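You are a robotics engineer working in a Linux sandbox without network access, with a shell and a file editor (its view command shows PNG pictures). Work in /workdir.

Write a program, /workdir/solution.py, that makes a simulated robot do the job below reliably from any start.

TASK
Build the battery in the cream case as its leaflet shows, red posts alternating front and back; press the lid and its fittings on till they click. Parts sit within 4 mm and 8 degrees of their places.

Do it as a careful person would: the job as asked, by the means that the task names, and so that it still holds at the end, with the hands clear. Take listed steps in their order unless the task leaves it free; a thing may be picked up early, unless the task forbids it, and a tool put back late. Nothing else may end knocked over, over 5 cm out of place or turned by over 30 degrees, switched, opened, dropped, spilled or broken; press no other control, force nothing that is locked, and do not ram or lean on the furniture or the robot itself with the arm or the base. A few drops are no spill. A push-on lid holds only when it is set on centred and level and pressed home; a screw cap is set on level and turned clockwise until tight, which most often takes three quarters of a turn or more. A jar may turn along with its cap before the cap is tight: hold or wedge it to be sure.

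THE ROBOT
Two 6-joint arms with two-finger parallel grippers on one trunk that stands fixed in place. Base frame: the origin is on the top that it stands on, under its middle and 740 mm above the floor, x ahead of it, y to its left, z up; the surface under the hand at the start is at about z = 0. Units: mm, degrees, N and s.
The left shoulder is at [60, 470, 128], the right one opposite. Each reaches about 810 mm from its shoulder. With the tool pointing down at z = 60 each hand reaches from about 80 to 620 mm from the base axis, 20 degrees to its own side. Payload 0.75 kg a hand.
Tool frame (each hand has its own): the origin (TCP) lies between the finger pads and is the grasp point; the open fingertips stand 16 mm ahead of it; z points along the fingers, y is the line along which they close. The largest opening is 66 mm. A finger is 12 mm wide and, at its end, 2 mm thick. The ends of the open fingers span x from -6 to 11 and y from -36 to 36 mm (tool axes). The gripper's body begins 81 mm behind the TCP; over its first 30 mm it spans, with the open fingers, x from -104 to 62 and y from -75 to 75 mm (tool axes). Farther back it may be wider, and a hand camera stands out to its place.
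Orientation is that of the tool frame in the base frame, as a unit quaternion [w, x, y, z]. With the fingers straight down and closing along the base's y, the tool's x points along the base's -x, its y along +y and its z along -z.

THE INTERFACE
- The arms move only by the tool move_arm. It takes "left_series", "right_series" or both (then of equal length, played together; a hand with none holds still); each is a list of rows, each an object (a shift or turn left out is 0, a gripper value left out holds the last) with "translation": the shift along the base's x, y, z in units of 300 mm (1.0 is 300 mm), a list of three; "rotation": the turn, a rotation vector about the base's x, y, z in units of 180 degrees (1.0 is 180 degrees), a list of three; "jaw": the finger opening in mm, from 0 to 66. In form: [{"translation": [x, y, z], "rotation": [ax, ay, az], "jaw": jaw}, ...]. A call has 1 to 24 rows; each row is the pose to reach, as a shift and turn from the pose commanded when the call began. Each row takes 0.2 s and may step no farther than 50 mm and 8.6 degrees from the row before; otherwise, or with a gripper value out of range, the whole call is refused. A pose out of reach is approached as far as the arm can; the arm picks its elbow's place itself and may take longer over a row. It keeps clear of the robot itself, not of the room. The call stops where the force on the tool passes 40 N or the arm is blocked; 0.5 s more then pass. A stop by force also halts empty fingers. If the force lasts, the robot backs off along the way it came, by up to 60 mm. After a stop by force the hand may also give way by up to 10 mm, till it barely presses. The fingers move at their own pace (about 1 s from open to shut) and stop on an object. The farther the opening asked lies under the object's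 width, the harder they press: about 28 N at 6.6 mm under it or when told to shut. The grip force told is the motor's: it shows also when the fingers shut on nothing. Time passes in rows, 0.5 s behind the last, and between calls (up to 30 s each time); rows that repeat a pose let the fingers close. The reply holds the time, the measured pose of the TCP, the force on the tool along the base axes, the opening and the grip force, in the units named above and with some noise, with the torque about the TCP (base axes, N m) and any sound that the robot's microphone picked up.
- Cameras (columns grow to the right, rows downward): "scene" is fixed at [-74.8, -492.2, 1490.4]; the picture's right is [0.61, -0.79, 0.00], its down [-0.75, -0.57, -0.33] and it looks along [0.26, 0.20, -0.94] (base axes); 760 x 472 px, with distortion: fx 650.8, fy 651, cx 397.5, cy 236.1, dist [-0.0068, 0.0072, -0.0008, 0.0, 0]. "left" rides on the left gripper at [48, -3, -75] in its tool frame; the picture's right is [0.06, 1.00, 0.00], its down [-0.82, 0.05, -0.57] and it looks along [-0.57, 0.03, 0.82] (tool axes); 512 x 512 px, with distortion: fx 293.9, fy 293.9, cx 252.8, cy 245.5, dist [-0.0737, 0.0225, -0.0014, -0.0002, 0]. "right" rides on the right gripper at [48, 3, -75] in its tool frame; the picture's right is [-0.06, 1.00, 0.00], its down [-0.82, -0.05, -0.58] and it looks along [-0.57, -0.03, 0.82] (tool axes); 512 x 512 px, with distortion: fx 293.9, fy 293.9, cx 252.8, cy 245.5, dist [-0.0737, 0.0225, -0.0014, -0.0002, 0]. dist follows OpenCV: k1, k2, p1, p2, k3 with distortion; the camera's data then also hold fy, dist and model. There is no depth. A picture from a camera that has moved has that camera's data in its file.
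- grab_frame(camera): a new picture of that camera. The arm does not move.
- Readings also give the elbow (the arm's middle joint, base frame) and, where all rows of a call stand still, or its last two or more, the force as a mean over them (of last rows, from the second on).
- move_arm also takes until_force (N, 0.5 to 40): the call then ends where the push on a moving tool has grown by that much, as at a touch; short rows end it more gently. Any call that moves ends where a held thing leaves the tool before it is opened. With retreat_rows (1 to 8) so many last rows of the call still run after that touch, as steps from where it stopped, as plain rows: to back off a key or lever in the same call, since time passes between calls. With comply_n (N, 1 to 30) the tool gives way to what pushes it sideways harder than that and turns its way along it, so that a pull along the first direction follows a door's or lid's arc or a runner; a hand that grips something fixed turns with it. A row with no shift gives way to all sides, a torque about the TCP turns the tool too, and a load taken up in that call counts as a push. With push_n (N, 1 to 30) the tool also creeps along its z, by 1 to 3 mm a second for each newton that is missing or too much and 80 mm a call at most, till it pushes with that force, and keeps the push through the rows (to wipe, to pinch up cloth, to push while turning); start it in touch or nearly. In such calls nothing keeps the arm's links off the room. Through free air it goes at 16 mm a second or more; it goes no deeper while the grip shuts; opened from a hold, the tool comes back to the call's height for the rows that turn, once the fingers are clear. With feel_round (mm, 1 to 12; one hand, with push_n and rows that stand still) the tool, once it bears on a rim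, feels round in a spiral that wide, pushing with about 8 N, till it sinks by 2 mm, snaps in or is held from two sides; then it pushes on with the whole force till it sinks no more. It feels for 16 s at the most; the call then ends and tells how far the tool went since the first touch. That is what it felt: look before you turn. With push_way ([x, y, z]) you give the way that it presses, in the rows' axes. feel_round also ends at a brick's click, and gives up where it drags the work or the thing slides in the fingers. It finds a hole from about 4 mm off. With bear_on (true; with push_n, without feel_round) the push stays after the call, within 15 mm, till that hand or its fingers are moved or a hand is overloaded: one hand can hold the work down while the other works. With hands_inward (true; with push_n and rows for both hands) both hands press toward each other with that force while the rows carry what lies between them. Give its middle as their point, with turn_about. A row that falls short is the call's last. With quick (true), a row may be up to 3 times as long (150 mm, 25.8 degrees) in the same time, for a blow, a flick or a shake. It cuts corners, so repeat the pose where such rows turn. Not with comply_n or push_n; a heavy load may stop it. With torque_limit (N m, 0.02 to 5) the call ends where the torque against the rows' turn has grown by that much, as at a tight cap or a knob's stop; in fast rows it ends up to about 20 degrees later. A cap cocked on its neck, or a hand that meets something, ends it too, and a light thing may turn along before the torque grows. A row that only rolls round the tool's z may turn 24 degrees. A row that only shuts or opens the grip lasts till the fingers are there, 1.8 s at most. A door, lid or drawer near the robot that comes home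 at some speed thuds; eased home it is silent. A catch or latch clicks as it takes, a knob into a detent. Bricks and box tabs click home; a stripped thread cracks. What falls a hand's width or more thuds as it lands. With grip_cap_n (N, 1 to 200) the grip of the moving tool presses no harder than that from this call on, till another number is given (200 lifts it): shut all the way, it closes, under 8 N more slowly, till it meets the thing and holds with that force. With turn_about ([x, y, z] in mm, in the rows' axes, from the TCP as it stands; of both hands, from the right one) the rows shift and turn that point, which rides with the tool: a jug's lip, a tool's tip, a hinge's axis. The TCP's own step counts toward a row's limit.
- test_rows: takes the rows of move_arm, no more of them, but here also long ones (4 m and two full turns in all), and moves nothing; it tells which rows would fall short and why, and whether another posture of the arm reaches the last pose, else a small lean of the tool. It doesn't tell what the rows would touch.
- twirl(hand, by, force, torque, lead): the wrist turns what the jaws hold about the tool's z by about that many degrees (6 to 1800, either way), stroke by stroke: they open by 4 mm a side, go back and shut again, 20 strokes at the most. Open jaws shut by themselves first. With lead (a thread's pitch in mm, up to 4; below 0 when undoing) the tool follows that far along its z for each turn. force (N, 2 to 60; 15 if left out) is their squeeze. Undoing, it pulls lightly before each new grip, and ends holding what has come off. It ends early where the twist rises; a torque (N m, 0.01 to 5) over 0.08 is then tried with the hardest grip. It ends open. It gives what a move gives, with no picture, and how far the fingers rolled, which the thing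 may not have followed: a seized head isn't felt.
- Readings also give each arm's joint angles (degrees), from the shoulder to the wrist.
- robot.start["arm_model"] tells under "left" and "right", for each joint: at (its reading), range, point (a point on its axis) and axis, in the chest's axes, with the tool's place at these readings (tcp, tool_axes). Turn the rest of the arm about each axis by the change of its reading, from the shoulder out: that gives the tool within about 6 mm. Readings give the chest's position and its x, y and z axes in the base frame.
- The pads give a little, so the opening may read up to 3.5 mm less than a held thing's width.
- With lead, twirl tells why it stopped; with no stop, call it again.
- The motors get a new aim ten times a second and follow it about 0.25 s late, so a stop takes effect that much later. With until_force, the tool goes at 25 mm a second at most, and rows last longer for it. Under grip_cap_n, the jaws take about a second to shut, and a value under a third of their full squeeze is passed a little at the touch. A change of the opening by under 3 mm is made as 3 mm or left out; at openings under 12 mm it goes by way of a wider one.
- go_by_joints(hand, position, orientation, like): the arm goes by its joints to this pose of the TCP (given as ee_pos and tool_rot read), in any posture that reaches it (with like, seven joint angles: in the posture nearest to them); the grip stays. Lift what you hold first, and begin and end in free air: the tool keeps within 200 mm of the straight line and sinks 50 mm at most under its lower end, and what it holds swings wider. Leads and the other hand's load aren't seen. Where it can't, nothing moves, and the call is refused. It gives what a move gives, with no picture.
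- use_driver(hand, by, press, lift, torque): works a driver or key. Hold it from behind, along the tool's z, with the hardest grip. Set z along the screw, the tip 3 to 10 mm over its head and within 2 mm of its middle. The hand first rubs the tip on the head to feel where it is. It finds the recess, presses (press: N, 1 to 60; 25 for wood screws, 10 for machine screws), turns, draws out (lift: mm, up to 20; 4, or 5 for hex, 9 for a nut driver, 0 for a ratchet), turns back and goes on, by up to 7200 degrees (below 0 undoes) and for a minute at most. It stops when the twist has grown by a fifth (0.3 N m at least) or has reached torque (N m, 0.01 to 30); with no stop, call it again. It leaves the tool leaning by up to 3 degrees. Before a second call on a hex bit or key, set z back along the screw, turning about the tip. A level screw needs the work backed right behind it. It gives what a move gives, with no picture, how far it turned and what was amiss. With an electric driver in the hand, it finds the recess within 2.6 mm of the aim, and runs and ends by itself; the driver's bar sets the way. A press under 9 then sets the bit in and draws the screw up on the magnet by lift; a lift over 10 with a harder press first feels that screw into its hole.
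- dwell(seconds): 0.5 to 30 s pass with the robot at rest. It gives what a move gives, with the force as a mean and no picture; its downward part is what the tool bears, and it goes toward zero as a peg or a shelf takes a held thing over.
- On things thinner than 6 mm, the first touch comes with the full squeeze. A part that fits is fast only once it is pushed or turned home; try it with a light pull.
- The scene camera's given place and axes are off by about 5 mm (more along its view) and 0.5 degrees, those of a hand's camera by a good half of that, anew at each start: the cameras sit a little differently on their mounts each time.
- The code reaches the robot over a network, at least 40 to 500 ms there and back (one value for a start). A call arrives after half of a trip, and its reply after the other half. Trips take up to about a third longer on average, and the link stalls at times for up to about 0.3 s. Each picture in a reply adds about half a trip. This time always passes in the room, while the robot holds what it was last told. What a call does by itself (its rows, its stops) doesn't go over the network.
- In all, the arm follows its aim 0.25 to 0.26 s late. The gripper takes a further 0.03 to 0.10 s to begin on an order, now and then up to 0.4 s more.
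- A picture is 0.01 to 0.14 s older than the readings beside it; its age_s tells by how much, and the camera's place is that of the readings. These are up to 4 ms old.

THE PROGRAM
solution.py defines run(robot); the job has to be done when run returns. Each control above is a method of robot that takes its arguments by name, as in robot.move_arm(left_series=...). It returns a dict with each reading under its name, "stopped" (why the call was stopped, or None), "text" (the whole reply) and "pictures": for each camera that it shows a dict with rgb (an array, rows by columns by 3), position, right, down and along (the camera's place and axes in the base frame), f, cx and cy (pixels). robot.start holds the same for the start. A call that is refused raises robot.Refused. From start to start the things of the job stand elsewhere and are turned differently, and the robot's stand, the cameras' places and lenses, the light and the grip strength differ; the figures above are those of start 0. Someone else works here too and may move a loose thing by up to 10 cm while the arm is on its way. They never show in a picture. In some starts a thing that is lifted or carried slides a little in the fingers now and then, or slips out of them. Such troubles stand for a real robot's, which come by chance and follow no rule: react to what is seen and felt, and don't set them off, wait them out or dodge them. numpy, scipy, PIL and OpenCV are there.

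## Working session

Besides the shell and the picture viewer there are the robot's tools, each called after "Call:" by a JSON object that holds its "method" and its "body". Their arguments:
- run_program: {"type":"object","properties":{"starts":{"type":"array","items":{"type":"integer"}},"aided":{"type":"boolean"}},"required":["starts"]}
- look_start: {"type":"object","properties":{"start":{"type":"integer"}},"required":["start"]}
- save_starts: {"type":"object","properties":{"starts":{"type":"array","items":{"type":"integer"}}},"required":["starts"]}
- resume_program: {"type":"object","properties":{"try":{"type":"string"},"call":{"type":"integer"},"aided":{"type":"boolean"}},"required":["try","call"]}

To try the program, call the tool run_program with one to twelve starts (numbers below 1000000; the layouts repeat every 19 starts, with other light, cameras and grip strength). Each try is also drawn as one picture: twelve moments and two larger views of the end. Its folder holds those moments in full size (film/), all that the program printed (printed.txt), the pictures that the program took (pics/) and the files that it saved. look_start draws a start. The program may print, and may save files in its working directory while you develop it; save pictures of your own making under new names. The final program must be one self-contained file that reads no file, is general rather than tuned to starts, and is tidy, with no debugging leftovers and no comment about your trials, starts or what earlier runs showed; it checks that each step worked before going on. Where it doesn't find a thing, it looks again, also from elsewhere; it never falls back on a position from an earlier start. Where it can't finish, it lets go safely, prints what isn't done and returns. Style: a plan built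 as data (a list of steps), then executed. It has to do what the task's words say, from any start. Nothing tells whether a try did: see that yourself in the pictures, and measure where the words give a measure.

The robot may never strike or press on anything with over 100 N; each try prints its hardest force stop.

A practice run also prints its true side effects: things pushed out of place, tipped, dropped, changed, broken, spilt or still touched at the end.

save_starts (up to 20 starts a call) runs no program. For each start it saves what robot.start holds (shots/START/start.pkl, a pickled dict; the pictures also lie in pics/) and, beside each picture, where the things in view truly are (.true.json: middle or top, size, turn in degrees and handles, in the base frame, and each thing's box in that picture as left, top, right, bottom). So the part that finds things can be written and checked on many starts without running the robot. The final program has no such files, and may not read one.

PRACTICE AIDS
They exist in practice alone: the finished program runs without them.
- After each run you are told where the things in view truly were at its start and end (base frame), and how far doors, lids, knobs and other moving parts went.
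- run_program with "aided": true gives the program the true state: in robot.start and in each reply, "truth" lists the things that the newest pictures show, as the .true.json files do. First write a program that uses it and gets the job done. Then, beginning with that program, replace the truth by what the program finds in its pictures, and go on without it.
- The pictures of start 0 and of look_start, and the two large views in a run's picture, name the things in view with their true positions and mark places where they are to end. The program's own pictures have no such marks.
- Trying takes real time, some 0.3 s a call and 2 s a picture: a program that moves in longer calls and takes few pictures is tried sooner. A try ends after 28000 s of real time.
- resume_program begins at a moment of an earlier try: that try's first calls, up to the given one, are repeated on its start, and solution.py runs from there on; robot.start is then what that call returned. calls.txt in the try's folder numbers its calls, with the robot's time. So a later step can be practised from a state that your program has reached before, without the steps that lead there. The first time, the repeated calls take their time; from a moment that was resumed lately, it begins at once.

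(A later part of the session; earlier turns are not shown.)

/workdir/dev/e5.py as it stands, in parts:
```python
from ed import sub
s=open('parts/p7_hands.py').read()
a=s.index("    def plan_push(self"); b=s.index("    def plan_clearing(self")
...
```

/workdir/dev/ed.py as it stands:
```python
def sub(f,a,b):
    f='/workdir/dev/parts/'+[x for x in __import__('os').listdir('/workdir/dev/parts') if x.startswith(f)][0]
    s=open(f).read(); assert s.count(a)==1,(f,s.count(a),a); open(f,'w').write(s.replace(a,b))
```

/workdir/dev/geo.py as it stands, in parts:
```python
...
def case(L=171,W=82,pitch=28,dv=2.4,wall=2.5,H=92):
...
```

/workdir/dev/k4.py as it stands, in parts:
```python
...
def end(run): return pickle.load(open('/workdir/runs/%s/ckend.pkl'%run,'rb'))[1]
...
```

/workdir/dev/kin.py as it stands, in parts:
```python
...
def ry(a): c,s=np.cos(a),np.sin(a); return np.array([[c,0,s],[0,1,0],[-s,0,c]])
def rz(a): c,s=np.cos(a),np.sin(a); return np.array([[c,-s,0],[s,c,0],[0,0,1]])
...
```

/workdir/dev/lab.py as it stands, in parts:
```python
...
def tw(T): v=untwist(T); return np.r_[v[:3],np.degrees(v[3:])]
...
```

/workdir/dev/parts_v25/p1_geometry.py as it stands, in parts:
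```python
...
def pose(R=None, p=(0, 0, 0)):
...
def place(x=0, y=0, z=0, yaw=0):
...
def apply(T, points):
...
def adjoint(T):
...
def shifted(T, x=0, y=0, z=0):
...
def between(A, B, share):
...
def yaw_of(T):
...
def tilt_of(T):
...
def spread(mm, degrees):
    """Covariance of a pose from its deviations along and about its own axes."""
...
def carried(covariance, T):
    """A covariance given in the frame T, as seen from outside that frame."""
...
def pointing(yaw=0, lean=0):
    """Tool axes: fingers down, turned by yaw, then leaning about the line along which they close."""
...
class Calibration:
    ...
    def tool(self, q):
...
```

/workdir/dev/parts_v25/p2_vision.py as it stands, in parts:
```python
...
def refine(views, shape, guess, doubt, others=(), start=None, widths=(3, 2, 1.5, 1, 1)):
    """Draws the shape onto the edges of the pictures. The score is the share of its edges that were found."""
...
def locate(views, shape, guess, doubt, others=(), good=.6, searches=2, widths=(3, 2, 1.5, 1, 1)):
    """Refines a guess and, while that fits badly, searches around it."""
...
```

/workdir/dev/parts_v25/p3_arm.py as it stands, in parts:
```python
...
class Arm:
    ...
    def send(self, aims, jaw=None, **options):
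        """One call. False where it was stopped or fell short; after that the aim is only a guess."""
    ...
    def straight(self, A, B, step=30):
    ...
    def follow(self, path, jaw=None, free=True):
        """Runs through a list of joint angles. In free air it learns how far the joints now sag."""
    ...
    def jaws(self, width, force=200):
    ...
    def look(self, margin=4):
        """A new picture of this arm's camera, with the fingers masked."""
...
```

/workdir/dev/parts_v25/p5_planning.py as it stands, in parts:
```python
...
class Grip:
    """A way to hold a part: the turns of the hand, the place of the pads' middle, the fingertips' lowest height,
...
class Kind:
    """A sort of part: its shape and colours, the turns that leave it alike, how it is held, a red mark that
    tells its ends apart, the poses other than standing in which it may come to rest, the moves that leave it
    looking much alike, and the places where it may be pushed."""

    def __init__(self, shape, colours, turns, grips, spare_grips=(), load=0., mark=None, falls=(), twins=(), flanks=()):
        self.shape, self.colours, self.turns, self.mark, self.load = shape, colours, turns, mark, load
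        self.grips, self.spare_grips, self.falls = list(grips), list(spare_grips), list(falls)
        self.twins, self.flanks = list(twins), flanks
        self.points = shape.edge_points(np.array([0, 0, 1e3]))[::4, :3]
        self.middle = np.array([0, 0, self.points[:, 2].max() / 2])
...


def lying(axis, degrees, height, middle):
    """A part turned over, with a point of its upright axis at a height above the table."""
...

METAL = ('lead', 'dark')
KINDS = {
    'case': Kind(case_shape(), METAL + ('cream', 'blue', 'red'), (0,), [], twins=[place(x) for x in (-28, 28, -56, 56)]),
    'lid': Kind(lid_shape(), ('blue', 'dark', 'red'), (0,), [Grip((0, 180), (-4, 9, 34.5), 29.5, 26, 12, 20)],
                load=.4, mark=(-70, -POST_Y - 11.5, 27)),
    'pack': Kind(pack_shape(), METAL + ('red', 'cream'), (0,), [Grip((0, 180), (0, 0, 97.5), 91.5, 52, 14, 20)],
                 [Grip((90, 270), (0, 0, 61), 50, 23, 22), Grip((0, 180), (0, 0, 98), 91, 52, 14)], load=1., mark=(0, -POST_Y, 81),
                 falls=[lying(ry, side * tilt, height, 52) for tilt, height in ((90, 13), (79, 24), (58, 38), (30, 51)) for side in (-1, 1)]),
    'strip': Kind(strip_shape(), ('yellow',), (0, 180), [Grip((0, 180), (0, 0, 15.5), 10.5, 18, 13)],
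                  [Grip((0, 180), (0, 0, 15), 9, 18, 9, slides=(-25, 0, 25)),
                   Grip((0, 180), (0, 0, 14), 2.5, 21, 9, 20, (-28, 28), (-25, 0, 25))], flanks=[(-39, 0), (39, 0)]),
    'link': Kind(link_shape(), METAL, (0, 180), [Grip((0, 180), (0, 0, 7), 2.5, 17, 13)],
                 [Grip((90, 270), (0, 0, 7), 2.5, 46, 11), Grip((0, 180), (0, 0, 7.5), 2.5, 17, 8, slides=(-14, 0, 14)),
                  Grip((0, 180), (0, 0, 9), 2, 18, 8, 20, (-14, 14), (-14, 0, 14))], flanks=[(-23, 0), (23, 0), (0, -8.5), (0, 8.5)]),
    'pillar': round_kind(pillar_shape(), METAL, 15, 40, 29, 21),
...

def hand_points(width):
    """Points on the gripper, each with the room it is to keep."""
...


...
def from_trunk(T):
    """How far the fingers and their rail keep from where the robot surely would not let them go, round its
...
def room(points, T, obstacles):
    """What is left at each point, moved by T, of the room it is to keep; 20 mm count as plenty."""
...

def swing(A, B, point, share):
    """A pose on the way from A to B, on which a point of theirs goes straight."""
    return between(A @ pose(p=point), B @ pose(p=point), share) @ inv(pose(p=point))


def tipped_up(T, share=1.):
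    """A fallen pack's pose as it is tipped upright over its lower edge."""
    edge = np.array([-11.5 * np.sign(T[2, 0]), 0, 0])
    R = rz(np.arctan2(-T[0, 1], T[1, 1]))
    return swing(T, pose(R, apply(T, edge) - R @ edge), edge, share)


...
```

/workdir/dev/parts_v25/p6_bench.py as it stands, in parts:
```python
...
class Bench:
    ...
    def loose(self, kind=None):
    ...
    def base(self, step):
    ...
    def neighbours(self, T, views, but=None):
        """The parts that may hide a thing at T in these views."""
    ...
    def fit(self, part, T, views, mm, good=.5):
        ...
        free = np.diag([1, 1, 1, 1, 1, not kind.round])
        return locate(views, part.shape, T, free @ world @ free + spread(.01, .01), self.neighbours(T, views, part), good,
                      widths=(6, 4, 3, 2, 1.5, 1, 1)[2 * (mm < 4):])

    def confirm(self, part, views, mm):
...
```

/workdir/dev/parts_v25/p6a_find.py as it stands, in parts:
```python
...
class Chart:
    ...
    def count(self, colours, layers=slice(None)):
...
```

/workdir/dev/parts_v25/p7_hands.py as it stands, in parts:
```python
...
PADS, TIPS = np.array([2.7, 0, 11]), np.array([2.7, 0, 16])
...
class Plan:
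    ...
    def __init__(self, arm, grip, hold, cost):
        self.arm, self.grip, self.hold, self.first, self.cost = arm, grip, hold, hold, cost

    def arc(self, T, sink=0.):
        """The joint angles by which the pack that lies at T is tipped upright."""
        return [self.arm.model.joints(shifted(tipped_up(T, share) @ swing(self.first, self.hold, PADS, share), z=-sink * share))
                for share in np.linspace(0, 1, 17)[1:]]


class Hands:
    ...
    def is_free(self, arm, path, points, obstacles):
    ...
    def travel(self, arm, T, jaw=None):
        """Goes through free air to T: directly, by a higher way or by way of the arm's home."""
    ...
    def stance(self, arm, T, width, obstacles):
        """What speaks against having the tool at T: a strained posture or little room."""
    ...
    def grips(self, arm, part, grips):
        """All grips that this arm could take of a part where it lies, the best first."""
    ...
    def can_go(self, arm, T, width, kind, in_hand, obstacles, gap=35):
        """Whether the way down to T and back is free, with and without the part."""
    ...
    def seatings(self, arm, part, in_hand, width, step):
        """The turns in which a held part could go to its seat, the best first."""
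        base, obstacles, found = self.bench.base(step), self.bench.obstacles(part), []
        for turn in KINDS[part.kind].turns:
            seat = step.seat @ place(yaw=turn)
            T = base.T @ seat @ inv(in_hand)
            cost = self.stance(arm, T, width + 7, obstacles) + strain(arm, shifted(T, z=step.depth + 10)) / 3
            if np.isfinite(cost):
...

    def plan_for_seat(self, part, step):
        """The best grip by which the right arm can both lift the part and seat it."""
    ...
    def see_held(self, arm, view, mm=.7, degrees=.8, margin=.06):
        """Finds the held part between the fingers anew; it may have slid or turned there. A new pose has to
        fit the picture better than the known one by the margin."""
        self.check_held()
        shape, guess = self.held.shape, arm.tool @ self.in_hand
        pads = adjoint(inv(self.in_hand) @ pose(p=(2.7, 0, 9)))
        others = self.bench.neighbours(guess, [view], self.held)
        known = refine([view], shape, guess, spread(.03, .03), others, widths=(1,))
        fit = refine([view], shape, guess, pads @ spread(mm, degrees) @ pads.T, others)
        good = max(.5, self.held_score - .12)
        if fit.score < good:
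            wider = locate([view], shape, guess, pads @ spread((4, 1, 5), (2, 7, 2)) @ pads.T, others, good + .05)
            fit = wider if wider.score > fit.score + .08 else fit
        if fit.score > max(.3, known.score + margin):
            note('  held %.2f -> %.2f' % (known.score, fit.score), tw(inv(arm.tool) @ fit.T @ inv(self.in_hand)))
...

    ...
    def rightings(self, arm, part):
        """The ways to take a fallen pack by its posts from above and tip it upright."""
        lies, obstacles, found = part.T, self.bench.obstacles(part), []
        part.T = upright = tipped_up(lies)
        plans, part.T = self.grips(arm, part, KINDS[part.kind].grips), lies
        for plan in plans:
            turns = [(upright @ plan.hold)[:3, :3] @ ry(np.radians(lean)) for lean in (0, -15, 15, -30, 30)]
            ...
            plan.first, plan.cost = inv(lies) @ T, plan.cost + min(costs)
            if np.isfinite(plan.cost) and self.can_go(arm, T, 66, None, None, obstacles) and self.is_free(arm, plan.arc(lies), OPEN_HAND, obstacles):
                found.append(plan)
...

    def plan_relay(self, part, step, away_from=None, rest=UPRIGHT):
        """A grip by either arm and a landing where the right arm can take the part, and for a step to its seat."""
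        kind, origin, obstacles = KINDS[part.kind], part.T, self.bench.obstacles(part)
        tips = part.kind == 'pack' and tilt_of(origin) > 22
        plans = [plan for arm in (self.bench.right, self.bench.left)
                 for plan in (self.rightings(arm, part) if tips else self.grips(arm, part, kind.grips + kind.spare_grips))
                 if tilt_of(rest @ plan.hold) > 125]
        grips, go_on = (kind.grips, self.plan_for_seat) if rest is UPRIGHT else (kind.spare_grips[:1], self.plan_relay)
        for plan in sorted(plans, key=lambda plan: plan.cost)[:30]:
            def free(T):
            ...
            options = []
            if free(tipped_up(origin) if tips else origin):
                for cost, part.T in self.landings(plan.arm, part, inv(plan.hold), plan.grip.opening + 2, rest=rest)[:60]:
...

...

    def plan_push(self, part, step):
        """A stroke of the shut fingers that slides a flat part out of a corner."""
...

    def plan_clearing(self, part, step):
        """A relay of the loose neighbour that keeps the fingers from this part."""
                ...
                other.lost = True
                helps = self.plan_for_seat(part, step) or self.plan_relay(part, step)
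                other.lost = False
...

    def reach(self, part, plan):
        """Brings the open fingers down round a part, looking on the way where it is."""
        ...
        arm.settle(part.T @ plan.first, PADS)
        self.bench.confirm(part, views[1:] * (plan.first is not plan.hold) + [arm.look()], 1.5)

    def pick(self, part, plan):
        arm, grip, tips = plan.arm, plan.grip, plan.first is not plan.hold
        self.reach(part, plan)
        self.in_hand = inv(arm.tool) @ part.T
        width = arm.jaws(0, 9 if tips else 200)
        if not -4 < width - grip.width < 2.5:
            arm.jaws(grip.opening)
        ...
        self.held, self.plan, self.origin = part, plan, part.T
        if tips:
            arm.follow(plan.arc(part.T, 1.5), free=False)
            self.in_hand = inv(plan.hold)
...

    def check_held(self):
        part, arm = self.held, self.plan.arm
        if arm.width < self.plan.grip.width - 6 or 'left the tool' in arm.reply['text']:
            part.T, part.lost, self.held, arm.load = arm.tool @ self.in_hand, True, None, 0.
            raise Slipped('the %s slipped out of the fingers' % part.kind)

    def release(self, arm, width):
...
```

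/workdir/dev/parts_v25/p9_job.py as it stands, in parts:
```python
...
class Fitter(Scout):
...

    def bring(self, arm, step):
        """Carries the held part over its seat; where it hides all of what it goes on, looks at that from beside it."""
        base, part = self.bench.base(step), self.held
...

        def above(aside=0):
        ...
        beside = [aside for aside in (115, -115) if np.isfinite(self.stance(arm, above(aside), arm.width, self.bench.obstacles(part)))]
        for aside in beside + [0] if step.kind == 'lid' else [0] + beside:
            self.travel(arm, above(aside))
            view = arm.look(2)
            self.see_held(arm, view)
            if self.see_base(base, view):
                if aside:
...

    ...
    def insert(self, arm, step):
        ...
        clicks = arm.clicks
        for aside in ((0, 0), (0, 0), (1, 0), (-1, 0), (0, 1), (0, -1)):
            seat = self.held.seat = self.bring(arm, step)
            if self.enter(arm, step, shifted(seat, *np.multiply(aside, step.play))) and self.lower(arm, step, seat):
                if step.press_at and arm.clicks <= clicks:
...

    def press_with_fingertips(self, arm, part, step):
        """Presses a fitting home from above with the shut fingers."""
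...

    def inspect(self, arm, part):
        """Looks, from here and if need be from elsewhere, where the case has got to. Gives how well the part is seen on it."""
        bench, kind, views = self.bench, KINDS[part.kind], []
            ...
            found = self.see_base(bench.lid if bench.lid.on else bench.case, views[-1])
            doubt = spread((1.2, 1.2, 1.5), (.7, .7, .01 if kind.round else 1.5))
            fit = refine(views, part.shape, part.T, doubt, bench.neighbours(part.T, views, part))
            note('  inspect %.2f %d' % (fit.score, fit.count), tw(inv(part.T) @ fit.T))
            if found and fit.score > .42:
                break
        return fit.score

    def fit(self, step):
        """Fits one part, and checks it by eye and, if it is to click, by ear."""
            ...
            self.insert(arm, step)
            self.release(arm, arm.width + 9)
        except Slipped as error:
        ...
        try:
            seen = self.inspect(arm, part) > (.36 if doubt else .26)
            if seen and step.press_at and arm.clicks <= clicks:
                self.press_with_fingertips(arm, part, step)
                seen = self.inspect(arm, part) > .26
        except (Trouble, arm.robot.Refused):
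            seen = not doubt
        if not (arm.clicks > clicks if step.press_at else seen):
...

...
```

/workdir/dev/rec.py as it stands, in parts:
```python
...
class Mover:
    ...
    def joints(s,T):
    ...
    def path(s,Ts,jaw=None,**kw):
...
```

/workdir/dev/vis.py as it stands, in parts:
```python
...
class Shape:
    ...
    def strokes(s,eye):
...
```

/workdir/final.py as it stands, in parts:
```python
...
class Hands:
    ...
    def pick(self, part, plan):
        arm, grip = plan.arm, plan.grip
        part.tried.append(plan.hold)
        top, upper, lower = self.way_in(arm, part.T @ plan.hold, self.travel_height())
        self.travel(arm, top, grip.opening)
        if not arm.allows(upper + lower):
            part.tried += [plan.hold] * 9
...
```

```bash
cd /workdir/dev; cat > /tmp/e1.py <<'EOF'
from ed import sub
# --- p5
sub('p5','''    tells its ends apart, the poses other than standing in which it may come to rest, the moves that leave it
    looking much alike, and the places where it may be pushed."""

    def __init__(self, shape, colours, turns, grips, spare_grips=(), load=0., mark=None, falls=(), twins=(), flanks=()):
        self.shape, self.colours, self.turns, self.mark, self.load = shape, colours, turns, mark, load
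        self.grips, self.spare_grips, self.falls = list(grips), list(spare_grips), list(falls)
        self.twins, self.flanks = list(twins), flanks
''','''    tells its ends apart, the poses other than standing in which it may come to rest, and the moves that leave
    it looking much alike."""

    def __init__(self, shape, colours, turns, grips, spare_grips=(), load=0., mark=None, falls=(), twins=()):
        self.shape, self.colours, self.turns, self.mark, self.load = shape, colours, turns, mark, load
        self.grips, self.spare_grips, self.falls, self.twins = list(grips), list(spare_grips), list(falls), list(twins)
''')
sub('p5','''METAL = ('lead', 'dark')
''','''METAL = ('lead', 'dark')
BY_POSTS = Grip((0, 180), (0, 0, 97.5), 91.5, 52, 14, 20)
''')
sub('p5','''(0,), [Grip((0, 180), (0, 0, 97.5), 91.5, 52, 14, 20)],
                 [Grip((90, 270), (0, 0, 61), 50, 23, 22), Grip((0, 180), (0, 0, 98), 91, 52, 14)], load=1., mark=(0, -POST_Y, 81),
                 falls=[lying(ry, side * tilt, height, 52) for tilt, height in ((90, 13), (79, 24), (58, 38), (30, 51)) for side in (-1, 1)]),''',
'''(0,), [Grip((0, 180), (0, 0, 85), 79.5, 58, 8, 20)],
                 [Grip((0, 180), (0, 0, 60), 49, 23, 22, 50, slides=(-24, 0, 24), rest=place(yaw=90)), Grip((0, 180), (0, 0, 85), 78, 58, 8)],
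                 load=1., mark=(0, -POST_Y, 81),
                 falls=[lying(axis, side * tilt, height, 52) for side in (-1, 1)
                        for axis, tilt, height in ((ry, 90, 13), (ry, 79, 24), (ry, 58, 38), (ry, 30, 51), (rx, 90, 37))]),''')
sub('p5',", flanks=[(-39, 0), (39, 0)]),","),")
sub('p5',", flanks=[(-23, 0), (23, 0), (0, -8.5), (0, 8.5)]),","),")
sub('p5','''def swing(A, B, point, share):
    """A pose on the way from A to B, on which a point of theirs goes straight."""
    return between(A @ pose(p=point), B @ pose(p=point), share) @ inv(pose(p=point))


def tipped_up(T, share=1.):
    """A fallen pack's pose as it is tipped upright over its lower edge."""
    edge = np.array([-11.5 * np.sign(T[2, 0]), 0, 0])
    R = rz(np.arctan2(-T[0, 1], T[1, 1]))
    return swing(T, pose(R, apply(T, edge) - R @ edge), edge, share)
''','''def hanging(T):
    """The pose of a fallen pack once it has been drawn up by its posts."""
    x, y = apply(T, (0, 0, 98))[:2] - 25 * T[:2, 2] / np.hypot(*T[:2, 2])
    return pose(rz(np.arctan2(-T[0, 1], T[1, 1])), (x, y, 20))
''')
# --- p6
sub('p6_','''        return locate(views, part.shape, T, free @ world @ free + spread(.01, .01), self.neighbours(T, views, part), good,
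                      widths=(6, 4, 3, 2, 1.5, 1, 1)[2 * (mm < 4):])
''','''        others = self.neighbours(T, views, part)
        fit = locate(views, part.shape, T, free @ world @ free + spread(.01, .01), others, good, widths=(6, 4, 3, 2, 1.5, 1, 1)[2 * (mm < 4):])
        if part.kind == 'pack' and tilt_of(fit.T) < 6:
            level = place(*apply(fit.T, (0, 0, 85)) - (0, 0, 85), yaw_of(fit.T))
            level = refine(views, part.shape, level, spread(2, (.3, .3, 2)), others)
            return level if level.score > fit.score - .05 else fit
        return fit
''')
# --- p7
sub('p7','''        self.arm, self.grip, self.hold, self.first, self.cost = arm, grip, hold, hold, cost

    def arc(self, T, sink=0.):
        """The joint angles by which the pack that lies at T is tipped upright."""
        return [self.arm.model.joints(shifted(tipped_up(T, share) @ swing(self.first, self.hold, PADS, share), z=-sink * share))
                for share in np.linspace(0, 1, 17)[1:]]
''','''        self.arm, self.grip, self.hold, self.first, self.cost = arm, grip, hold, hold, cost

    def hoist(self, T):
        """The joint angles by which the pack that lies at T is drawn up."""
        return self.arm.straight(T @ self.first, hanging(T) @ self.hold, 7)
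''')
sub('p7','''        base, obstacles, found = self.bench.base(step), self.bench.obstacles(part), []
        for turn''','''        base, dip, found = self.bench.base(step), 11 * (part.kind == 'pack'), []
        obstacles = [(shape, shifted(T, z=-dip * (shape is base.shape)), span) for shape, T, span in self.bench.obstacles(part)]
        for turn''')
sub('p7','''        """The turns in which a held part could go to its seat, the best first."""''','''        """The turns in which a held part could go to its seat, the best first. With a pack, the fingertips dip into its cell."""''')
sub('p7','''        fit the picture better than the known one by the margin."""
        self.check_held()
        shape, guess = self.held.shape, arm.tool @ self.in_hand
        pads = adjoint(inv(self.in_hand) @ pose(p=(2.7, 0, 9)))
        others = self.bench.neighbours(guess, [view], self.held)
        known = refine([view], shape, guess, spread(.03, .03), others, widths=(1,))
        fit = refine([view], shape, guess, pads @ spread(mm, degrees) @ pads.T, others)
        good = max(.5, self.held_score - .12)
        if fit.score < good:
            wider = locate([view], shape, guess, pads @ spread((4, 1, 5), (2, 7, 2)) @ pads.T, others, good + .05)
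            fit = wider if wider.score > fit.score + .08 else fit
''','''        fit the picture better than the known one by the margin. A small part's turn is judged only where no
        margin is needed, before a plain background."""
        self.check_held()
        shape, guess, pads = self.held.shape, arm.tool @ self.in_hand, inv(self.in_hand) @ pose(p=PADS)
        others, turns = self.bench.neighbours(guess, [view], self.held), arm.load or not margin
        known = refine([view], shape, guess, spread(.03, .03), others, widths=(1,))
        fit = refine([view], shape, guess, carried(spread(mm, degrees if turns else .2), pads), others)
        good = max(.5, self.held_score - .12)
        for pitch in (0, -14, 14, -28, 28) if self.held.kind == 'pack' else (0,):
            if fit.score < good:
                start = guess @ pads @ pose(ry(np.radians(pitch))) @ inv(pads)
                wider = locate([view], shape, start, carried(spread((4, 1, 5), (2, 7, 2) if turns else .2), pads), others, good + .05)
                fit = wider if wider.score > fit.score + .08 else fit
''')
sub('p7','''        """The ways to take a fallen pack by its posts from above and tip it upright."""
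        lies, obstacles, found = part.T, self.bench.obstacles(part), []
        part.T = upright = tipped_up(lies)
        plans, part.T = self.grips(arm, part, KINDS[part.kind].grips), lies
''','''        """The ways to take a fallen pack by its posts from above and draw it upright."""
        lies, obstacles, found = part.T, self.bench.obstacles(part), []
        part.T = upright = hanging(lies)
        plans, part.T = self.grips(arm, part, [BY_POSTS]), lies
''')
sub('p7','plan.arc(lies)','plan.hoist(lies)')
sub('p7','''    def plan_relay(self, part, step, away_from=None, rest=UPRIGHT):''','''    def takings(self, part, rest=UPRIGHT):
        """All ways in which either arm could take a part so as to set it down resting thus, the best first."""
        kind, fallen = KINDS[part.kind], part.kind == 'pack' and abs(part.T[2, 0]) > .37
        plans = [plan for arm in (self.bench.right, self.bench.left)
                 for plan in (self.rightings(arm, part) if fallen else self.grips(arm, part, kind.grips + kind.spare_grips))]
        return sorted((plan for plan in plans if tilt_of(rest @ plan.hold) > 125), key=lambda plan: plan.cost)

    def plan_relay(self, part, step, away_from=None, rest=UPRIGHT):''')
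sub('p7','''        tips = part.kind == 'pack' and tilt_of(origin) > 22
        plans = [plan for arm in (self.bench.right, self.bench.left)
                 for plan in (self.rightings(arm, part) if tips else self.grips(arm, part, kind.grips + kind.spare_grips))
                 if tilt_of(rest @ plan.hold) > 125]
''','')
sub('p7','''        for plan in sorted(plans, key=lambda plan: plan.cost)[:30]:''','''        for plan in self.takings(part, rest)[:30]:''')
sub('p7','free(tipped_up(origin) if tips else origin)','free(hanging(origin) if plan.grip is BY_POSTS else origin)')
sub('p7','views[1:] * (plan.first is not plan.hold)','views[1:] * (plan.grip is BY_POSTS)')
sub('p7','''        arm, grip, tips = plan.arm, plan.grip, plan.first is not plan.hold
        self.reach(part, plan)
        self.in_hand = inv(arm.tool) @ part.T
        width = arm.jaws(0, 9 if tips else 200)
        if not -4 < width - grip.width < 2.5:''','''        arm, grip = plan.arm, plan.grip
        self.reach(part, plan)
        self.in_hand = inv(arm.tool) @ part.T
        width = arm.jaws(0, 11 if grip is BY_POSTS else 200)
        if not .82 * grip.width - 1.5 < width < grip.width + 2.5:''')
sub('p7','''        if tips:
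            arm.follow(plan.arc(part.T, 1.5), free=False)''','''        if grip is BY_POSTS:
            arm.follow(plan.hoist(part.T), free=False)''')
sub('p7','''        if arm.width < self.plan.grip.width - 6 or 'left the tool' in arm.reply['text']:
''','''        if 'left the tool' in arm.reply['text']:
            arm.send([arm.aim] * 6, 0)
        if arm.width < .6 * self.plan.grip.width:
''')
EOF
python3 /tmp/e1.py 2>&1 | tail -3 || true; PYTHONPATH=. python3 /tmp/e1.py; sed -n 84,98p parts/p1*.py; python3 - <<'EOF'
from rec import load
import glob
for r in sorted(glob.glob('/workdir/runs/0[12][3589]_*')):
    try: L=load(r+'/log.pkl')
    except Exception as e: continue
    for i,(n,k,x) in enumerate(L):
        if 'left the tool' in x.get('text',''):
            print(r[-11:],i,x['stopped'],[ (y.get('right_width'),y.get('left_width')) for _,_,y in L[i-1:i+2]],x.get('right_ee_pos'),x.get('heard'))
EOF
```

```text
  File "/tmp/e1.py", line 1, in <module>
    from ed import sub
ModuleNotFoundError: No module named 'ed'
def spread(mm, degrees):
    """Covariance of a pose from its deviations along and about its own axes."""
    return np.diag(np.r_[np.broadcast_to(mm, 3), np.radians(np.broadcast_to(degrees, 3))] ** 2)


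def carried(covariance, T):
    """A covariance given in the frame T, as seen from outside that frame."""
    return adjoint(T) @ covariance @ adjoint(T).T


def pointing(yaw=0, lean=0):
    """Tool axes: fingers down, turned by yaw, then leaning about the line along which they close."""
    return rz(np.radians(yaw)) @ ry(-np.radians(lean)) @ np.diag([-1., 1, -1])


/018_start3 3768 stopped in row 3 (right hand): the held thing left the tool; the commanded pose is now the measured one [(None, None), (0.0, 44.9), (None, None)] [242.6, -176.9, 145.8] None
/019_start0 483 stopped in row 8 (right hand): the held thing left the tool; the commanded pose is now the measured one [(16.1, 44.9), (0.0, 44.9), (0.0, 44.9)] [322.2, -574.4, 179.8] thud
019_start12 320 stopped in row 5 (right hand): the held thing left the tool; the commanded pose is now the measured one [(51.4, 66.0), (0.0, 66.0), (0.0, 66.0)] [142.4, -1.2, 197.3] None
/019_start4 280 stopped in row 6 (right hand): the held thing left the tool; the commanded pose is now the measured one [(51.5, 66.0), (0.0, 66.0), (0.0, 66.0)] [124.0, -11.9, 222.8] None
/019_start4 357 stopped in row 6 (right hand): the held thing left the tool; the commanded pose is now the measured one [(51.5, 66.0), (0.0, 66.0), (0.0, 66.0)] [129.7, -6.8, 214.8] None
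023_start10 353 stopped in row 7 (right hand): the held thing left the tool; the commanded pose is now the measured one [(51.5, 45.0), (0.0, 45.0), (0.0, 45.0)] [147.4, -24.7, 228.4] None
025_start11 413 stopped in row 3 (left hand): the held thing left the tool; the commanded pose is now the measured one [(None, None), (66.0, 0.0), (66.0, 66.0)] [328.1, -398.8, 274.7] None
025_start15 311 stopped in row 16 (left hand): the held thing left the tool; the commanded pose is now the measured one [(66.0, 51.0), (66.0, 33.8), (66.0, 5.7)] [331.2, -396.3, 271.6] None
/025_start9 366 stopped in row 3 (right hand): the held thing left the tool; the commanded pose is now the measured one [(None, None), (0.0, 66.1), (0.0, 66.1)] [273.6, -87.6, 208.6] None
/025_start9 473 stopped in row 7 (right hand): the held thing left the tool; the commanded pose is now the measured one [(51.5, 65.5), (0.0, 65.5), (0.0, 65.5)] [160.7, -27.3, 238.9] None
```

```bash
cd /workdir/dev; python3 - <<'EOF'
from rec import load
import glob,numpy as np
rows=[]
for r in sorted(glob.glob('/workdir/runs/0[12][359]_*')):
    if r[-12:].count('013') or '015' in r: continue
    L=load(r+'/log.pkl')
    for h in ('right','left'):
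        w=66
        for i,(n,k,x) in enumerate(L):
            if h+'_width' not in x: continue
            if w>64 and 48<x[h+'_width']<53:
                p=x[h+'_ee_pos']; nx=L[i+1][2]
                rows.append((round(np.hypot(p[0]-60,abs(p[1]+(470 if h=='right' else -470)))),r[-11:],i,h[0],[round(v) for v in p],[round(v) for v in nx.get(h+'_ee_pos',[])],len(L[i+1][1].get(h+'_series',[])),'SLIP' if 'left the tool' in nx['text'] else ''))
            w=x[h+'_width']
print(len(rows))
for r in sorted(rows):
    if r[4][0]<200 and abs(r[4][1])<120 or r[-1] or r[0]>490: print(*r)
EOF
```

```text
145
337 025_start15 310 l [300, 234, 50] [314, 130, 112] 16 SLIP
354 025_start15 227 r [104, -119, 108] [105, -119, 247] 7 
371 019_start12 177 l [128, 105, 109] [129, 107, 253] 7 
389 /019_start1 176 l [71, 81, 104] [69, 81, 246] 7 
392 /025_start6 198 l [170, 93, 109] [170, 94, 248] 7 
393 /019_start6 195 l [170, 93, 109] [171, 94, 249] 7 
397 019_start14 221 r [99, -75, 109] [98, -76, 249] 7 
400 /023_start8 145 r [97, -72, 114] [97, -75, 256] 7 
406 019_start14 428 r [154, -75, 109] [152, -74, 254] 7 
416 /019_start0 400 r [183, -73, 106] [184, -71, 247] 7 
422 /025_start5 145 r [97, -50, 112] [98, -52, 250] 7 
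422 025_start11 195 r [155, -59, 107] [155, -59, 246] 7 
423 019_start14 369 r [161, -60, 109] [160, -61, 250] 7 
429 019_start14 315 r [162, -53, 110] [160, -52, 250] 7 
429 025_start15 138 r [130, -47, 108] [130, -48, 247] 7 
433 /025_start9 296 r [177, -53, 106] [178, -52, 248] 7 
433 023_start10 179 r [162, -49, 111] [162, -51, 254] 7 
435 /019_start1 138 r [128, -40, 108] [129, -41, 247] 7 
435 025_start11 142 r [191, -56, 106] [193, -55, 248] 7 
446 019_start12 139 r [138, -31, 112] [138, -33, 253] 7 
447 025_start11 248 r [139, -30, 106] [139, -31, 246] 7 
451 /019_start1 419 r [141, -27, 109] [142, -27, 249] 7 
451 025_start11 365 r [153, -29, 105] [153, -30, 241] 7 
452 /019_start1 364 r [139, -25, 107] [139, -25, 245] 7 
453 /019_start3 358 r [130, -23, 108] [130, -24, 250] 7 
453 /025_start9 472 r [161, -28, 105] [161, -27, 239] 7 SLIP
454 /019_start1 473 r [142, -23, 108] [143, -24, 248] 7 
454 023_start10 352 r [148, -25, 109] [147, -25, 228] 7 SLIP
454 025_start11 308 r [155, -26, 106] [151, -44, 245] 7 
455 /025_start9 419 r [156, -26, 106] [156, -25, 247] 7 
458 019_start12 511 r [150, -21, 111] [150, -22, 253] 8 
459 /019_start0 285 r [160, -22, 107] [160, -23, 248] 7 
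460 /019_start3 140 r [183, -26, 108] [178, -41, 248] 7 
465 019_start12 395 r [163, -17, 108] [160, -35, 251] 7 
466 /019_start1 200 r [184, -21, 108] [180, -36, 248] 7 
467 /019_start7 141 r [138, -9, 111] [130, -56, 254] 7 
467 /019_start7 270 r [138, -9, 108] [130, -55, 250] 7 
468 /019_start4 356 r [132, -8, 106] [130, -7, 215] 7 SLIP
471 /019_start3 289 r [150, -8, 109] [139, -53, 251] 7 
471 /019_start4 300 r [135, -4, 111] [126, -51, 254] 7 
472 /019_start3 409 r [144, -6, 108] [141, -21, 251] 7 
474 /019_start3 235 r [166, -8, 108] [159, -36, 251] 7 
474 /019_start4 500 r [128, -1, 107] [126, 0, 244] 7 
477 /019_start4 442 r [128, 2, 106] [122, -28, 248] 7 
477 023_start10 229 r [179, -8, 108] [171, -37, 249] 7 
478 /025_start5 401 r [196, -11, 110] [185, -40, 252] 7 
479 /019_start4 384 r [129, 4, 111] [120, -56, 252] 8 
479 /025_start2 357 r [139, 2, 105] [133, -28, 246] 7 
481 /025_start2 306 r [170, -2, 105] [169, -4, 243] 7 
481 /025_start5 345 r [134, 6, 109] [130, -24, 247] 7 
482 /025_start2 255 r [154, 3, 105] [146, -26, 244] 7 
484 /019_start4 211 r [130, 8, 110] [125, -24, 250] 7 
484 /019_start4 279 r [128, 9, 108] [124, -12, 223] 7 SLIP
484 /019_start7 446 r [152, 5, 108] [146, -24, 248] 7 
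485 /025_start5 236 r [161, 4, 110] [145, -72, 250] 8 
486 /019_start0 344 r [169, 4, 106] [164, -26, 249] 7 
486 019_start14 639 r [129, 11, 110] [179, -45, 251] 8 
487 /019_start1 307 r [137, 11, 108] [176, -35, 250] 8 
487 /023_start8 271 r [122, 14, 111] [116, -34, 253] 7 
487 /025_start2 415 r [153, 8, 105] [144, -39, 246] 7 
487 019_start12 338 r [140, 11, 110] [141, 8, 250] 7 
488 /019_start1 254 r [152, 10, 108] [149, -6, 251] 7 
489 /019_start4 556 r [162, 8, 109] [151, -35, 255] 7 
489 /025_start2 201 r [171, 6, 106] [161, -37, 248] 7 
490 /019_start1 529 r [156, 11, 109] [147, -34, 251] 7 
490 /019_start4 669 r [145, 12, 110] [134, -32, 252] 7 
490 /019_start7 332 r [167, 8, 111] [157, -38, 253] 7 
490 /023_start8 377 r [146, 13, 112] [140, -19, 254] 7 
490 023_start10 286 r [149, 12, 111] [148, 10, 251] 7 
491 /019_start6 276 r [113, 18, 105] [114, 19, 248] 7 
492 /019_start0 168 r [141, 15, 106] [137, -30, 246] 7 
493 /019_start4 615 r [161, 13, 107] [150, -32, 246] 7 
493 /023_start8 430 r [146, 16, 113] [176, -20, 252] 7 
493 /025_start5 287 r [182, 7, 108] [171, -40, 250] 7 
493 019_start12 264 r [146, 15, 110] [142, 0, 251] 7 
494 /025_start6 281 r [114, 21, 101] [112, -7, 241] 7 
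495 /025_start5 184 r [285, -29, 108] [273, -56, 248] 7 
495 019_start12 202 r [161, 14, 107] [151, -32, 249] 7 
495 019_start12 319 r [146, 18, 109] [142, -1, 197] 7 SLIP
495 023_start10 403 r [148, 18, 108] [136, -26, 247] 7 
496 /019_start7 388 r [164, 15, 109] [155, -29, 251] 7 
496 025_start15 374 r [152, 17, 107] [145, -27, 248] 7 
498 019_start12 447 r [160, 17, 110] [151, -27, 253] 7 
501 019_start14 578 r [144, 24, 111] [140, 8, 250] 7 
506 019_start14 692 r [142, 29, 112] [135, 0, 250] 7 
507 /019_start4 141 r [151, 29, 112] [145, -4, 255] 7 
511 /023_start8 202 r [162, 31, 113] [156, 0, 252] 7 
513 /023_start8 322 r [163, 33, 114] [158, 2, 253] 7 
516 /019_start3 185 r [359, -50, 110] [332, -86, 250] 7 
516 /023_start8 178 l [370, 57, 119] [352, 80, 255] 7 
519 /019_start4 648 l [508, 208, 106] [447, 246, 247] 8 
520 /019_start6 165 r [241, 17, 107] [232, -11, 251] 7 
520 /025_start6 166 r [241, 17, 105] [226, -23, 245] 7 
525 /023_start8 406 l [494, 175, 107] [469, 192, 248] 7 
540 /019_start4 532 l [465, 113, 108] [441, 131, 250] 7 
546 /025_start2 142 r [141, 70, 108] [130, -3, 246] 8 
546 /025_start5 378 l [482, 123, 108] [437, 159, 247] 8 
555 019_start14 514 r [173, 73, 110] [164, 42, 252] 7 
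556 019_start12 373 l [468, 93, 112] [445, 112, 255] 7 
557 /019_start6 216 r [146, 80, 106] [139, 22, 248] 8 
558 /019_start6 454 r [145, 81, 106] [136, 23, 246] 8 
558 /025_start6 351 r [145, 82, 101] [138, 39, 242] 7 
559 /019_start6 333 r [145, 83, 108] [138, 24, 249] 8 
560 /019_start6 385 r [146, 84, 106] [137, 25, 246] 7 
560 /025_start6 449 r [144, 84, 106] [136, 26, 246] 8 
562 /025_start6 222 r [144, 85, 104] [138, 44, 244] 7 
562 019_start14 250 r [173, 81, 114] [162, 36, 255] 7 
564 /025_start6 392 r [139, 88, 105] [129, 16, 247] 8 
570 /023_start8 234 l [475, 80, 108] [443, 109, 246] 7 
577 025_start15 171 r [373, 15, 115] [341, -35, 247] 7 
578 /025_start2 285 l [465, 58, 106] [424, 98, 246] 8 
584 025_start15 207 r [265, 77, 116] [248, 36, 253] 7 
587 019_start14 294 l [432, 16, 111] [383, 75, 255] 8 
591 /025_start9 336 r [173, 110, 109] [166, 67, 244] 7 
596 025_start11 285 l [456, 25, 106] [428, 60, 247] 7 
```

```bash
cd /workdir/dev; cat > /tmp/e2.py <<'EOF'
from ed import sub
sub('p9','''    def bring(self, arm, step):
        """Carries the held part over its seat; where it hides all of what it goes on, looks at that from beside it."""''',
'''    def bring(self, arm, step, again):
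        """Carries the held part over its seat. Where it hides all of what it goes on, or did not go in before,
        looks at both from beside the case."""''')
sub('p9','''        for aside in beside + [0] if step.kind == 'lid' else [0] + beside:
            self.travel(arm, above(aside))
            view = arm.look(2)
            self.see_held(arm, view)
''','''        for aside in beside + [0] if again or step.kind == 'lid' else [0] + beside:
            self.travel(arm, above(aside))
            view = arm.look(2)
            self.see_held(arm, view, *(1.5, 2, 0) * bool(aside and again))
''')
sub('p9','''        for aside in ((0, 0), (0, 0), (1, 0), (-1, 0), (0, 1), (0, -1)):
            seat = self.held.seat = self.bring(arm, step)
''','''        for attempt, aside in enumerate(((0, 0), (0, 0), (1, 0), (-1, 0), (0, 1), (0, -1))):
            seat = self.held.seat = self.bring(arm, step, attempt > 0)
''')
sub('p9','self.release(arm, arm.width + 9)','self.release(arm, min(arm.width + 9, 62))')
sub('p9','''where the case has got to. Gives how well the part is seen on it."""''','''where the case has got to, and how the part sits on it."""''')
sub('p9','''            doubt = spread((1.2, 1.2, 1.5), (.7, .7, .01 if kind.round else 1.5))
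            fit = refine(views, part.shape, part.T, doubt, bench.neighbours(part.T, views, part))
''','''            doubt = spread((1.2, 1.2, 1.5), (.7, .7, .01 if kind.round else 1.5))
            fit = locate(views, part.shape, part.T, doubt * (1 + 3 * widely), bench.neighbours(part.T, views, part), searches=2 * widely)
''')
sub('p9','def inspect(self, arm, part):','def inspect(self, arm, part, widely=False):')
sub('p9','''                break
        return fit.score
''','''                break
        return fit
''')
sub('p9','''        try:
            seen = self.inspect(arm, part) > (.36 if doubt else .26)
            if seen and step.press_at and arm.clicks <= clicks:
                self.press_with_fingertips(arm, part, step)
                seen = self.inspect(arm, part) > .26
''','''        try:
            seen = self.inspect(arm, part).score > (.36 if doubt else .26)
            if step.press_at and arm.clicks <= clicks and (seen or not doubt):
                self.press_with_fingertips(arm, part, step)
                fit = self.inspect(arm, part, arm.clicks <= clicks)
                seen, part.T = fit.score > .4, fit.T if arm.clicks <= clicks else part.T
''')
sub('p7','cost = self.stance(arm, T, width + 7, obstacles)','cost = self.stance(arm, T, min(width + 7, 62), obstacles)')
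s=open('parts/p7_hands.py').read(); a=s.index('    def plan_push'); b=s.index('    def plan_clearing')
s=s[:a]+'''    def strokes(self, part, way, far):
        """The poses between which the shut fingers could push a part that far, each pair with its cost."""
        arm, hand, others = self.bench.right, hand_points(0), self.bench.obstacles(part)
        x, y, _ = part.middle + way * ((apply(part.T, KINDS[part.kind].points) - part.middle) @ way).min() - 9 * way
        for yaw, lean, roll in itertools.product(range(0, 360, 15), range(-40, 41, 10), range(-30, 31, 15)):
            R = pointing(yaw_of(part.T) + yaw, lean) @ rx(np.radians(roll))
            A = pose(R, (x, y, 3 + abs(R[2, :2]) @ (5.75, 2)) - R @ TIPS)
            while room(hand, A, [part.solid]).min() < 3:
                A = shifted(A, *-3 * way)
            B, cost = shifted(A, *way * (far + 5)), self.stance(arm, A, 0, others)
            if np.isfinite(cost):
                yield cost + self.stance(arm, B, 0, others) + (abs(lean) + abs(roll) + far) / 30, A, B

    def plan_push(self, part, step):
        """A stroke of the shut fingers that slides a part out of a corner."""
        arm, origin, others, options = self.bench.right, part.T, self.bench.obstacles(part), []
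        body = np.c_[KINDS[step.kind].points, np.full(len(KINDS[step.kind].points), 1.5)]
        for way in (side * np.r_[axis[:2], 0] / np.hypot(*axis[:2]) for axis in origin[:3, :3].T if abs(axis[2]) < .6 for side in (-1, 1)):
            for far in (22, 35, 60):
                part.T = shifted(origin, *way * far)
                after, part.T = self.takings(part), origin
                if after and all(room(body, shifted(origin, *way * mm + (0, 0, 5)), others).min() > 0 for mm in range(12, far + 8, 5)):
                    options += [(cost + after[0].cost, A, B) for cost, A, B in self.strokes(part, way, far)]
        for cost, A, B in sorted(options, key=lambda item: item[0])[:40]:
            if np.isfinite(cost) and self.is_free(arm, arm.straight(A, B, 10), hand_points(0), others):
                if all(self.can_go(arm, T, 0, None, None, others) for T in (A, B)):
                    return functools.partial(self.push, part, A, B)
        return None

'''+s[b:]; open('parts/p7_hands.py','w').write(s)
EOF
PYTHONPATH=. python3 /tmp/e2.py; cat > k6.py <<'EOF'
from k4 import *
F=end('025_start6'); p=F.bench.loose('link')[0]; print(tw(p.T),tw(F.bench.fixtures[1][1]),[(q.kind,q.T[:2,3].round()) for q in F.bench.known(p) if np.linalg.norm(q.T[:3,3]-p.T[:3,3])<130])
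t=time.time(); r=F.plan_push(p,PLAN[10]); print(time.time()-t, r and [(a[:3,3],from_trunk(a),tilt_of(a)) for a in r.args[1:]])
o=p.T
for way in (o[:3,0],-o[:3,0],o[:3,1],-o[:3,1]):
    for far in (22,35,60):
        p.T=shifted(o,*way*far); a=F.takings(p); ft=[round(from_trunk(p.T@x.hold)) for x in a]; p.T=o
        S=sorted([s for s in F.strokes(p,way,far) if np.isfinite(s[0])],key=lambda s:s[0])
        print(way.round(2),far,len(a),sorted(ft)[-3:],len(S),[(round(c,1),round(min(from_trunk(A),from_trunk(B)))) for c,A,B in S[:6]])
for run,i in (('025_start15',5),('025_start11',5)):
    F=end(run); p=F.bench.loose('pack')[0]; print(run,tw(p.T))
    for pl in (F.plan_relay,F.plan_push):
        t=time.time(); r=pl(p,PLAN[i]); print('  ',pl.__name__,r and [np.r_[a[:3,3],tilt_of(a)] if isinstance(a,np.ndarray) else (a.arm.hand,round(a.cost,1),a.grip.width,tw(a.hold)) for a in r.args[1:]],round(time.time()-t,1))
EOF
python3 k6.py
```

```text
[ 204.98 -528.74   -0.36    0.04    0.37  168.91] [ 260.   -582.      0.      0.      0.      0.64] [('pillar', array([ 183., -469.]))]
33.188395977020264 [(array([ 172.81, -515.88,   18.16]), np.float64(12.974547737699027), np.float64(148.5250511108145)), (array([ 212.07, -523.57,   18.16]), np.float64(52.57341581012216), np.float64(148.5250511108145))]
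[-0.98  0.19  0.  ] 22 0 [] 56 [(np.float64(1.7), 35), (np.float64(1.8), 32), (np.float64(1.9), 44), (np.float64(2.1), 18), (np.float64(2.2), 20), (np.float64(2.2), 55)]
[-0.98  0.19  0.  ] 35 0 [] 33 [(np.float64(2.2), 19), (np.float64(2.3), 23), (np.float64(2.9), 31), (np.float64(3.2), 37), (np.float64(3.3), 43), (np.float64(3.4), 21)]
[-0.98  0.19  0.  ] 60 0 [] 5 [(np.float64(5.7), 18), (np.float64(6.0), 17), (np.float64(6.6), 24), (np.float64(7.7), 6), (np.float64(7.8), 13)]
[ 0.98 -0.19 -0.  ] 22 0 [] 4 [(np.float64(5.8), 13), (np.float64(6.2), 8), (np.float64(7.6), 1), (np.float64(8.4), 4)]
[ 0.98 -0.19 -0.  ] 35 1 [11] 2 [(np.float64(5.7), 13), (np.float64(7.3), 8)]
[ 0.98 -0.19 -0.  ] 60 1 [36] 1 [(np.float64(7.3), 13)]
[-0.19 -0.98  0.  ] 22 0 [] 38 [(np.float64(1.7), 21), (np.float64(1.9), 23), (np.float64(2.3), 31), (np.float64(2.8), 15), (np.float64(2.8), 46), (np.float64(3.0), 29)]
[-0.19 -0.98  0.  ] 35 0 [] 16 [(np.float64(4.0), 36), (np.float64(4.6), 29), (np.float64(4.6), 11), (np.float64(4.7), 9), (np.float64(5.1), 29), (np.float64(5.4), 7)]
[-0.19 -0.98  0.  ] 60 0 [] 1 [(np.float64(11.7), 0)]
[ 0.19  0.98 -0.  ] 22 5 [47, 48, 62] 2 [(np.float64(10.2), 0), (np.float64(11.7), 1)]
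[ 0.19  0.98 -0.  ] 35 12 [48, 49, 63] 2 [(np.float64(10.3), 1), (np.float64(11.7), 1)]
[ 0.19  0.98 -0.  ] 60 33 [64, 64, 64] 2 [(np.float64(9.8), 1), (np.float64(10.9), 1)]
025_start15 [557.11  86.1    1.41  -0.16  -0.14 111.26]
   plan_relay [('left', np.float64(8.7), 23, array([  -0.  ,   30.22,   63.22,  104.09, -104.09,   37.89])), array([168., -24.,   0.,   0.])] 3.8
   plan_push [array([506.26,  59.97,  19.81, 131.56]), array([531.42,  69.76,  19.81, 131.56])] 88.1
025_start11 [132.66 -19.08  10.24 120.86 -16.37 123.58]
   plan_relay None 0.6
   plan_push [array([237.47, -35.81,  19.08, 160.  ]), array([211.08, -30.12,  19.08, 160.  ])] 116.4
```

```bash
cd /workdir/dev; cat > /tmp/e2.py <<'EOF'
from ed import sub
s=open('parts/p7_hands.py').read(); a=s.index('    def strokes'); b=s.index('    def plan_clearing')
s=s[:a]+'''    def strokes(self, part, way, far):
        """The pairs of poses between which the shut fingers could push a part that far, the best first."""
        arm, hand, others, found = self.bench.right, hand_points(0), self.bench.obstacles(part), []
        x, y, _ = part.middle + way * ((apply(part.T, KINDS[part.kind].points) - part.middle) @ way).min() - 9 * way
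        for yaw, lean, roll in itertools.product(range(0, 360, 15), range(-45, 46, 15), range(-30, 31, 15)):
            R = pointing(yaw_of(part.T) + yaw, lean) @ rx(np.radians(roll))
            A = pose(R, (x, y, 3 + abs(R[2, :2]) @ (5.75, 2)) - R @ TIPS)
            while room(hand, A, [part.solid]).min() < 3:
                A = shifted(A, *-3 * way)
            B, cost = shifted(A, *way * (far + 5)), self.stance(arm, A, 0, others)
            if np.isfinite(cost):
                found.append((cost + self.stance(arm, B, 0, others) + (abs(lean) + abs(roll)) / 30, A, B))
        return [(A, B) for cost, A, B in sorted(found, key=lambda item: item[0]) if np.isfinite(cost)]

    def plan_push(self, part, step):
        """A stroke of the shut fingers that slides a part out of a corner."""
        arm, origin, others, options = self.bench.right, part.T, self.bench.obstacles(part), []
        body = np.c_[KINDS[step.kind].points, np.full(len(KINDS[step.kind].points), 1.5)]
        for way in (side * np.r_[axis[:2], 0] / np.hypot(*axis[:2]) for axis in origin[:3, :3].T if abs(axis[2]) < .6 for side in (-1, 1)):
            for far in (30, 45, 60):
                part.T = shifted(origin, *way * far)
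                after, part.T = self.takings(part), origin
                if after and all(room(body, shifted(origin, *way * mm + (0, 0, 5)), others).min() > 0 for mm in range(12, far + 8, 5)):
                    options.append((after[0].cost + far / 30, way, far))
        for _, way, far in sorted(options, key=lambda item: item[0]):
            for A, B in self.strokes(part, way, far)[:10]:
                if self.is_free(arm, arm.straight(A, B, 10), hand_points(0), others) and all(self.can_go(arm, T, 0, None, None, others) for T in (A, B)):
                    return functools.partial(self.push, part, A, B)
        return None

'''+s[b:]; open('parts/p7_hands.py','w').write(s)
sub('p7',"helps = self.plan_for_seat(part, step) or self.plan_relay(part, step)","helps = any(planner(part, step) for planner in (self.plan_for_seat, self.plan_relay, self.plan_push))")
sub('p5','''def hand_points(width):''','''@functools.lru_cache(64)
def hand_points(width):''')
EOF
PYTHONPATH=. python3 /tmp/e2.py; cat > k6.py <<'EOF'
from k4 import *
def show(r): return r and [r.args[0].kind]+[np.r_[a[:3,3],tilt_of(a),from_trunk(a)].round() if isinstance(a,np.ndarray) else (a.arm.hand,round(a.cost,1),a.grip.width) for a in r.args[1:]]
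if __name__=='__main__':
  F=end('025_start6'); p=F.bench.loose('link')[0]; lab.Arm.allows=lambda s,path:from_trunk(s.model.tool(path[-1]))>14
  for pl in (F.plan_push,F.plan_clearing):
    t=time.time(); r=pl(p,PLAN[10]); print(time.time()-t, show(r))
  q=[q for q in F.bench.known(p) if np.linalg.norm(q.T[:3,3]-p.T[:3,3])<130][0]; print([(round(x.cost,1),round(from_trunk(q.T@x.hold))) for x in F.takings(q)[:8]]); q.lost=True; print(show(F.plan_push(p,PLAN[10])))
  F=end('025_start11'); p=F.bench.loose('pack')[0]; t=time.time(); print(show(F.plan_push(p,PLAN[5])),time.time()-t)
EOF
python3 k6.py
```

```text
15.998053073883057 None
69.00709962844849 None
[(np.float64(1.1), 20), (np.float64(1.1), 19), (np.float64(1.8), 17), (np.float64(1.8), 17), (np.float64(2.3), 19), (np.float64(2.3), 19), (np.float64(2.4), 11), (np.float64(2.4), 11)]
None
['pack', array([241., -41.,  21., 165.,  96.]), array([207., -34.,  21., 165.,  61.])] 15.474523782730103
```

```bash
cd /workdir/dev; cat > /tmp/k7.py <<'EOF'
from k6 import *
F=end('025_start6'); p=F.bench.loose('link')[0]; arm=F.bench.right
q=[q for q in F.bench.known(p) if np.linalg.norm(q.T[:3,3]-p.T[:3,3])<130][0]; q.lost=True
way=-p.T[:3,1]*(1,1,0); print(len(F.strokes(p,way,30)), arm.wall)
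x,y,_=p.middle-17.5*way; R_=[]
for yaw, lean, roll in itertools.product(range(0, 360, 15), range(-45, 46, 15), range(-45, 46, 15)):
    R = pointing(yaw_of(p.T) + yaw, lean) @ rx(np.radians(roll))
    A = pose(R, (x, y, 3 + abs(R[2, :2]) @ (5.75, 2)) - R @ TIPS); n=0
    while room(hand_points(0), A, [p.solid]).min() < 3: A = shifted(A, *-3 * way); n+=1
    r=room(hand_points(0),A,F.bench.obstacles(p)).min()
    if r>-8 and from_trunk(A)>8: R_.append((yaw,lean,roll,n,*why(F,arm,A,0,p)))
print(len(R_))
for r in sorted(R_,key=lambda r:-r[7])[:22]: print(*r)
EOF
PYTHONPATH=. python3 /tmp/k7.py; grep -n "LOWEST\|HIGHEST" parts/p1*
```

```text
107:LOWEST = np.radians([-170, -100, 48, -100, 15, -171])
108:HIGHEST = np.radians([170, 67, 170, 100, 123, 171])Traceback (most recent call last):
  File "/tmp/k7.py", line 1, in <module>
    from k6 import *
  File "/workdir/dev/k6.py", line 1, in <module>
    from k4 import *
  File "/workdir/dev/k4.py", line 1, in <module>
    from lab import *
  File "/workdir/dev/lab.py", line 4, in <module>
    for _f in sorted(_g.glob('/workdir/dev/parts/p*.py')): exec(compile(open(_f).read(),_f,'exec'))
                                                           ~~~~^^^^^^^^^^^^^^^^^^^^^^^^^^^^^^^^^^^^
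  File "/workdir/dev/parts/p1_geometry.py", line 5, in <module>
    import cv2
ModuleNotFoundError: No module named 'cv2'
```

```bash
cd /workdir/dev; cp /tmp/k7.py k7.py; python3 k7.py
```

```text
1 -581.3333470635116
7
180 0 45 10 [ 15.  -2. 158. -51.  59.  66.] strain 0.8 0.6 table 2.0 [-3.  2. 16.] trunk 33
180 15 45 11 [ 21.  -6. 165. -60.  56.  87.] strain 1.9 1.5 table -2.2 [ 62.  -9. -95.] trunk 9
165 15 45 12 [ 14.  -1. 158. -52.  60.  88.] strain 0.8 0.6 wall -3.1 [-3. -2. 16.] trunk 16
165 15 30 6 [ 10. -16. 161. -46.  51.  74.] strain 1.3 0.8 wall -3.4 [-18. -75. -70.] trunk 13
315 -15 -30 8 [  1.  -6. 152. -36.  58. -94.] strain 0.2 0.1 wall -3.8 [ 62.   9. -73.] trunk 12
165 0 45 11 [  8.   2. 151. -44.  62.  67.] strain 0.2 0.1 wall -4.9 [-18. -75. -70.] trunk 49
180 -15 45 11 [  9.   4. 151. -45.  64.  48.] strain 0.2 0.1 wall -5.0 [-18. -75. -70.] trunk 40
```

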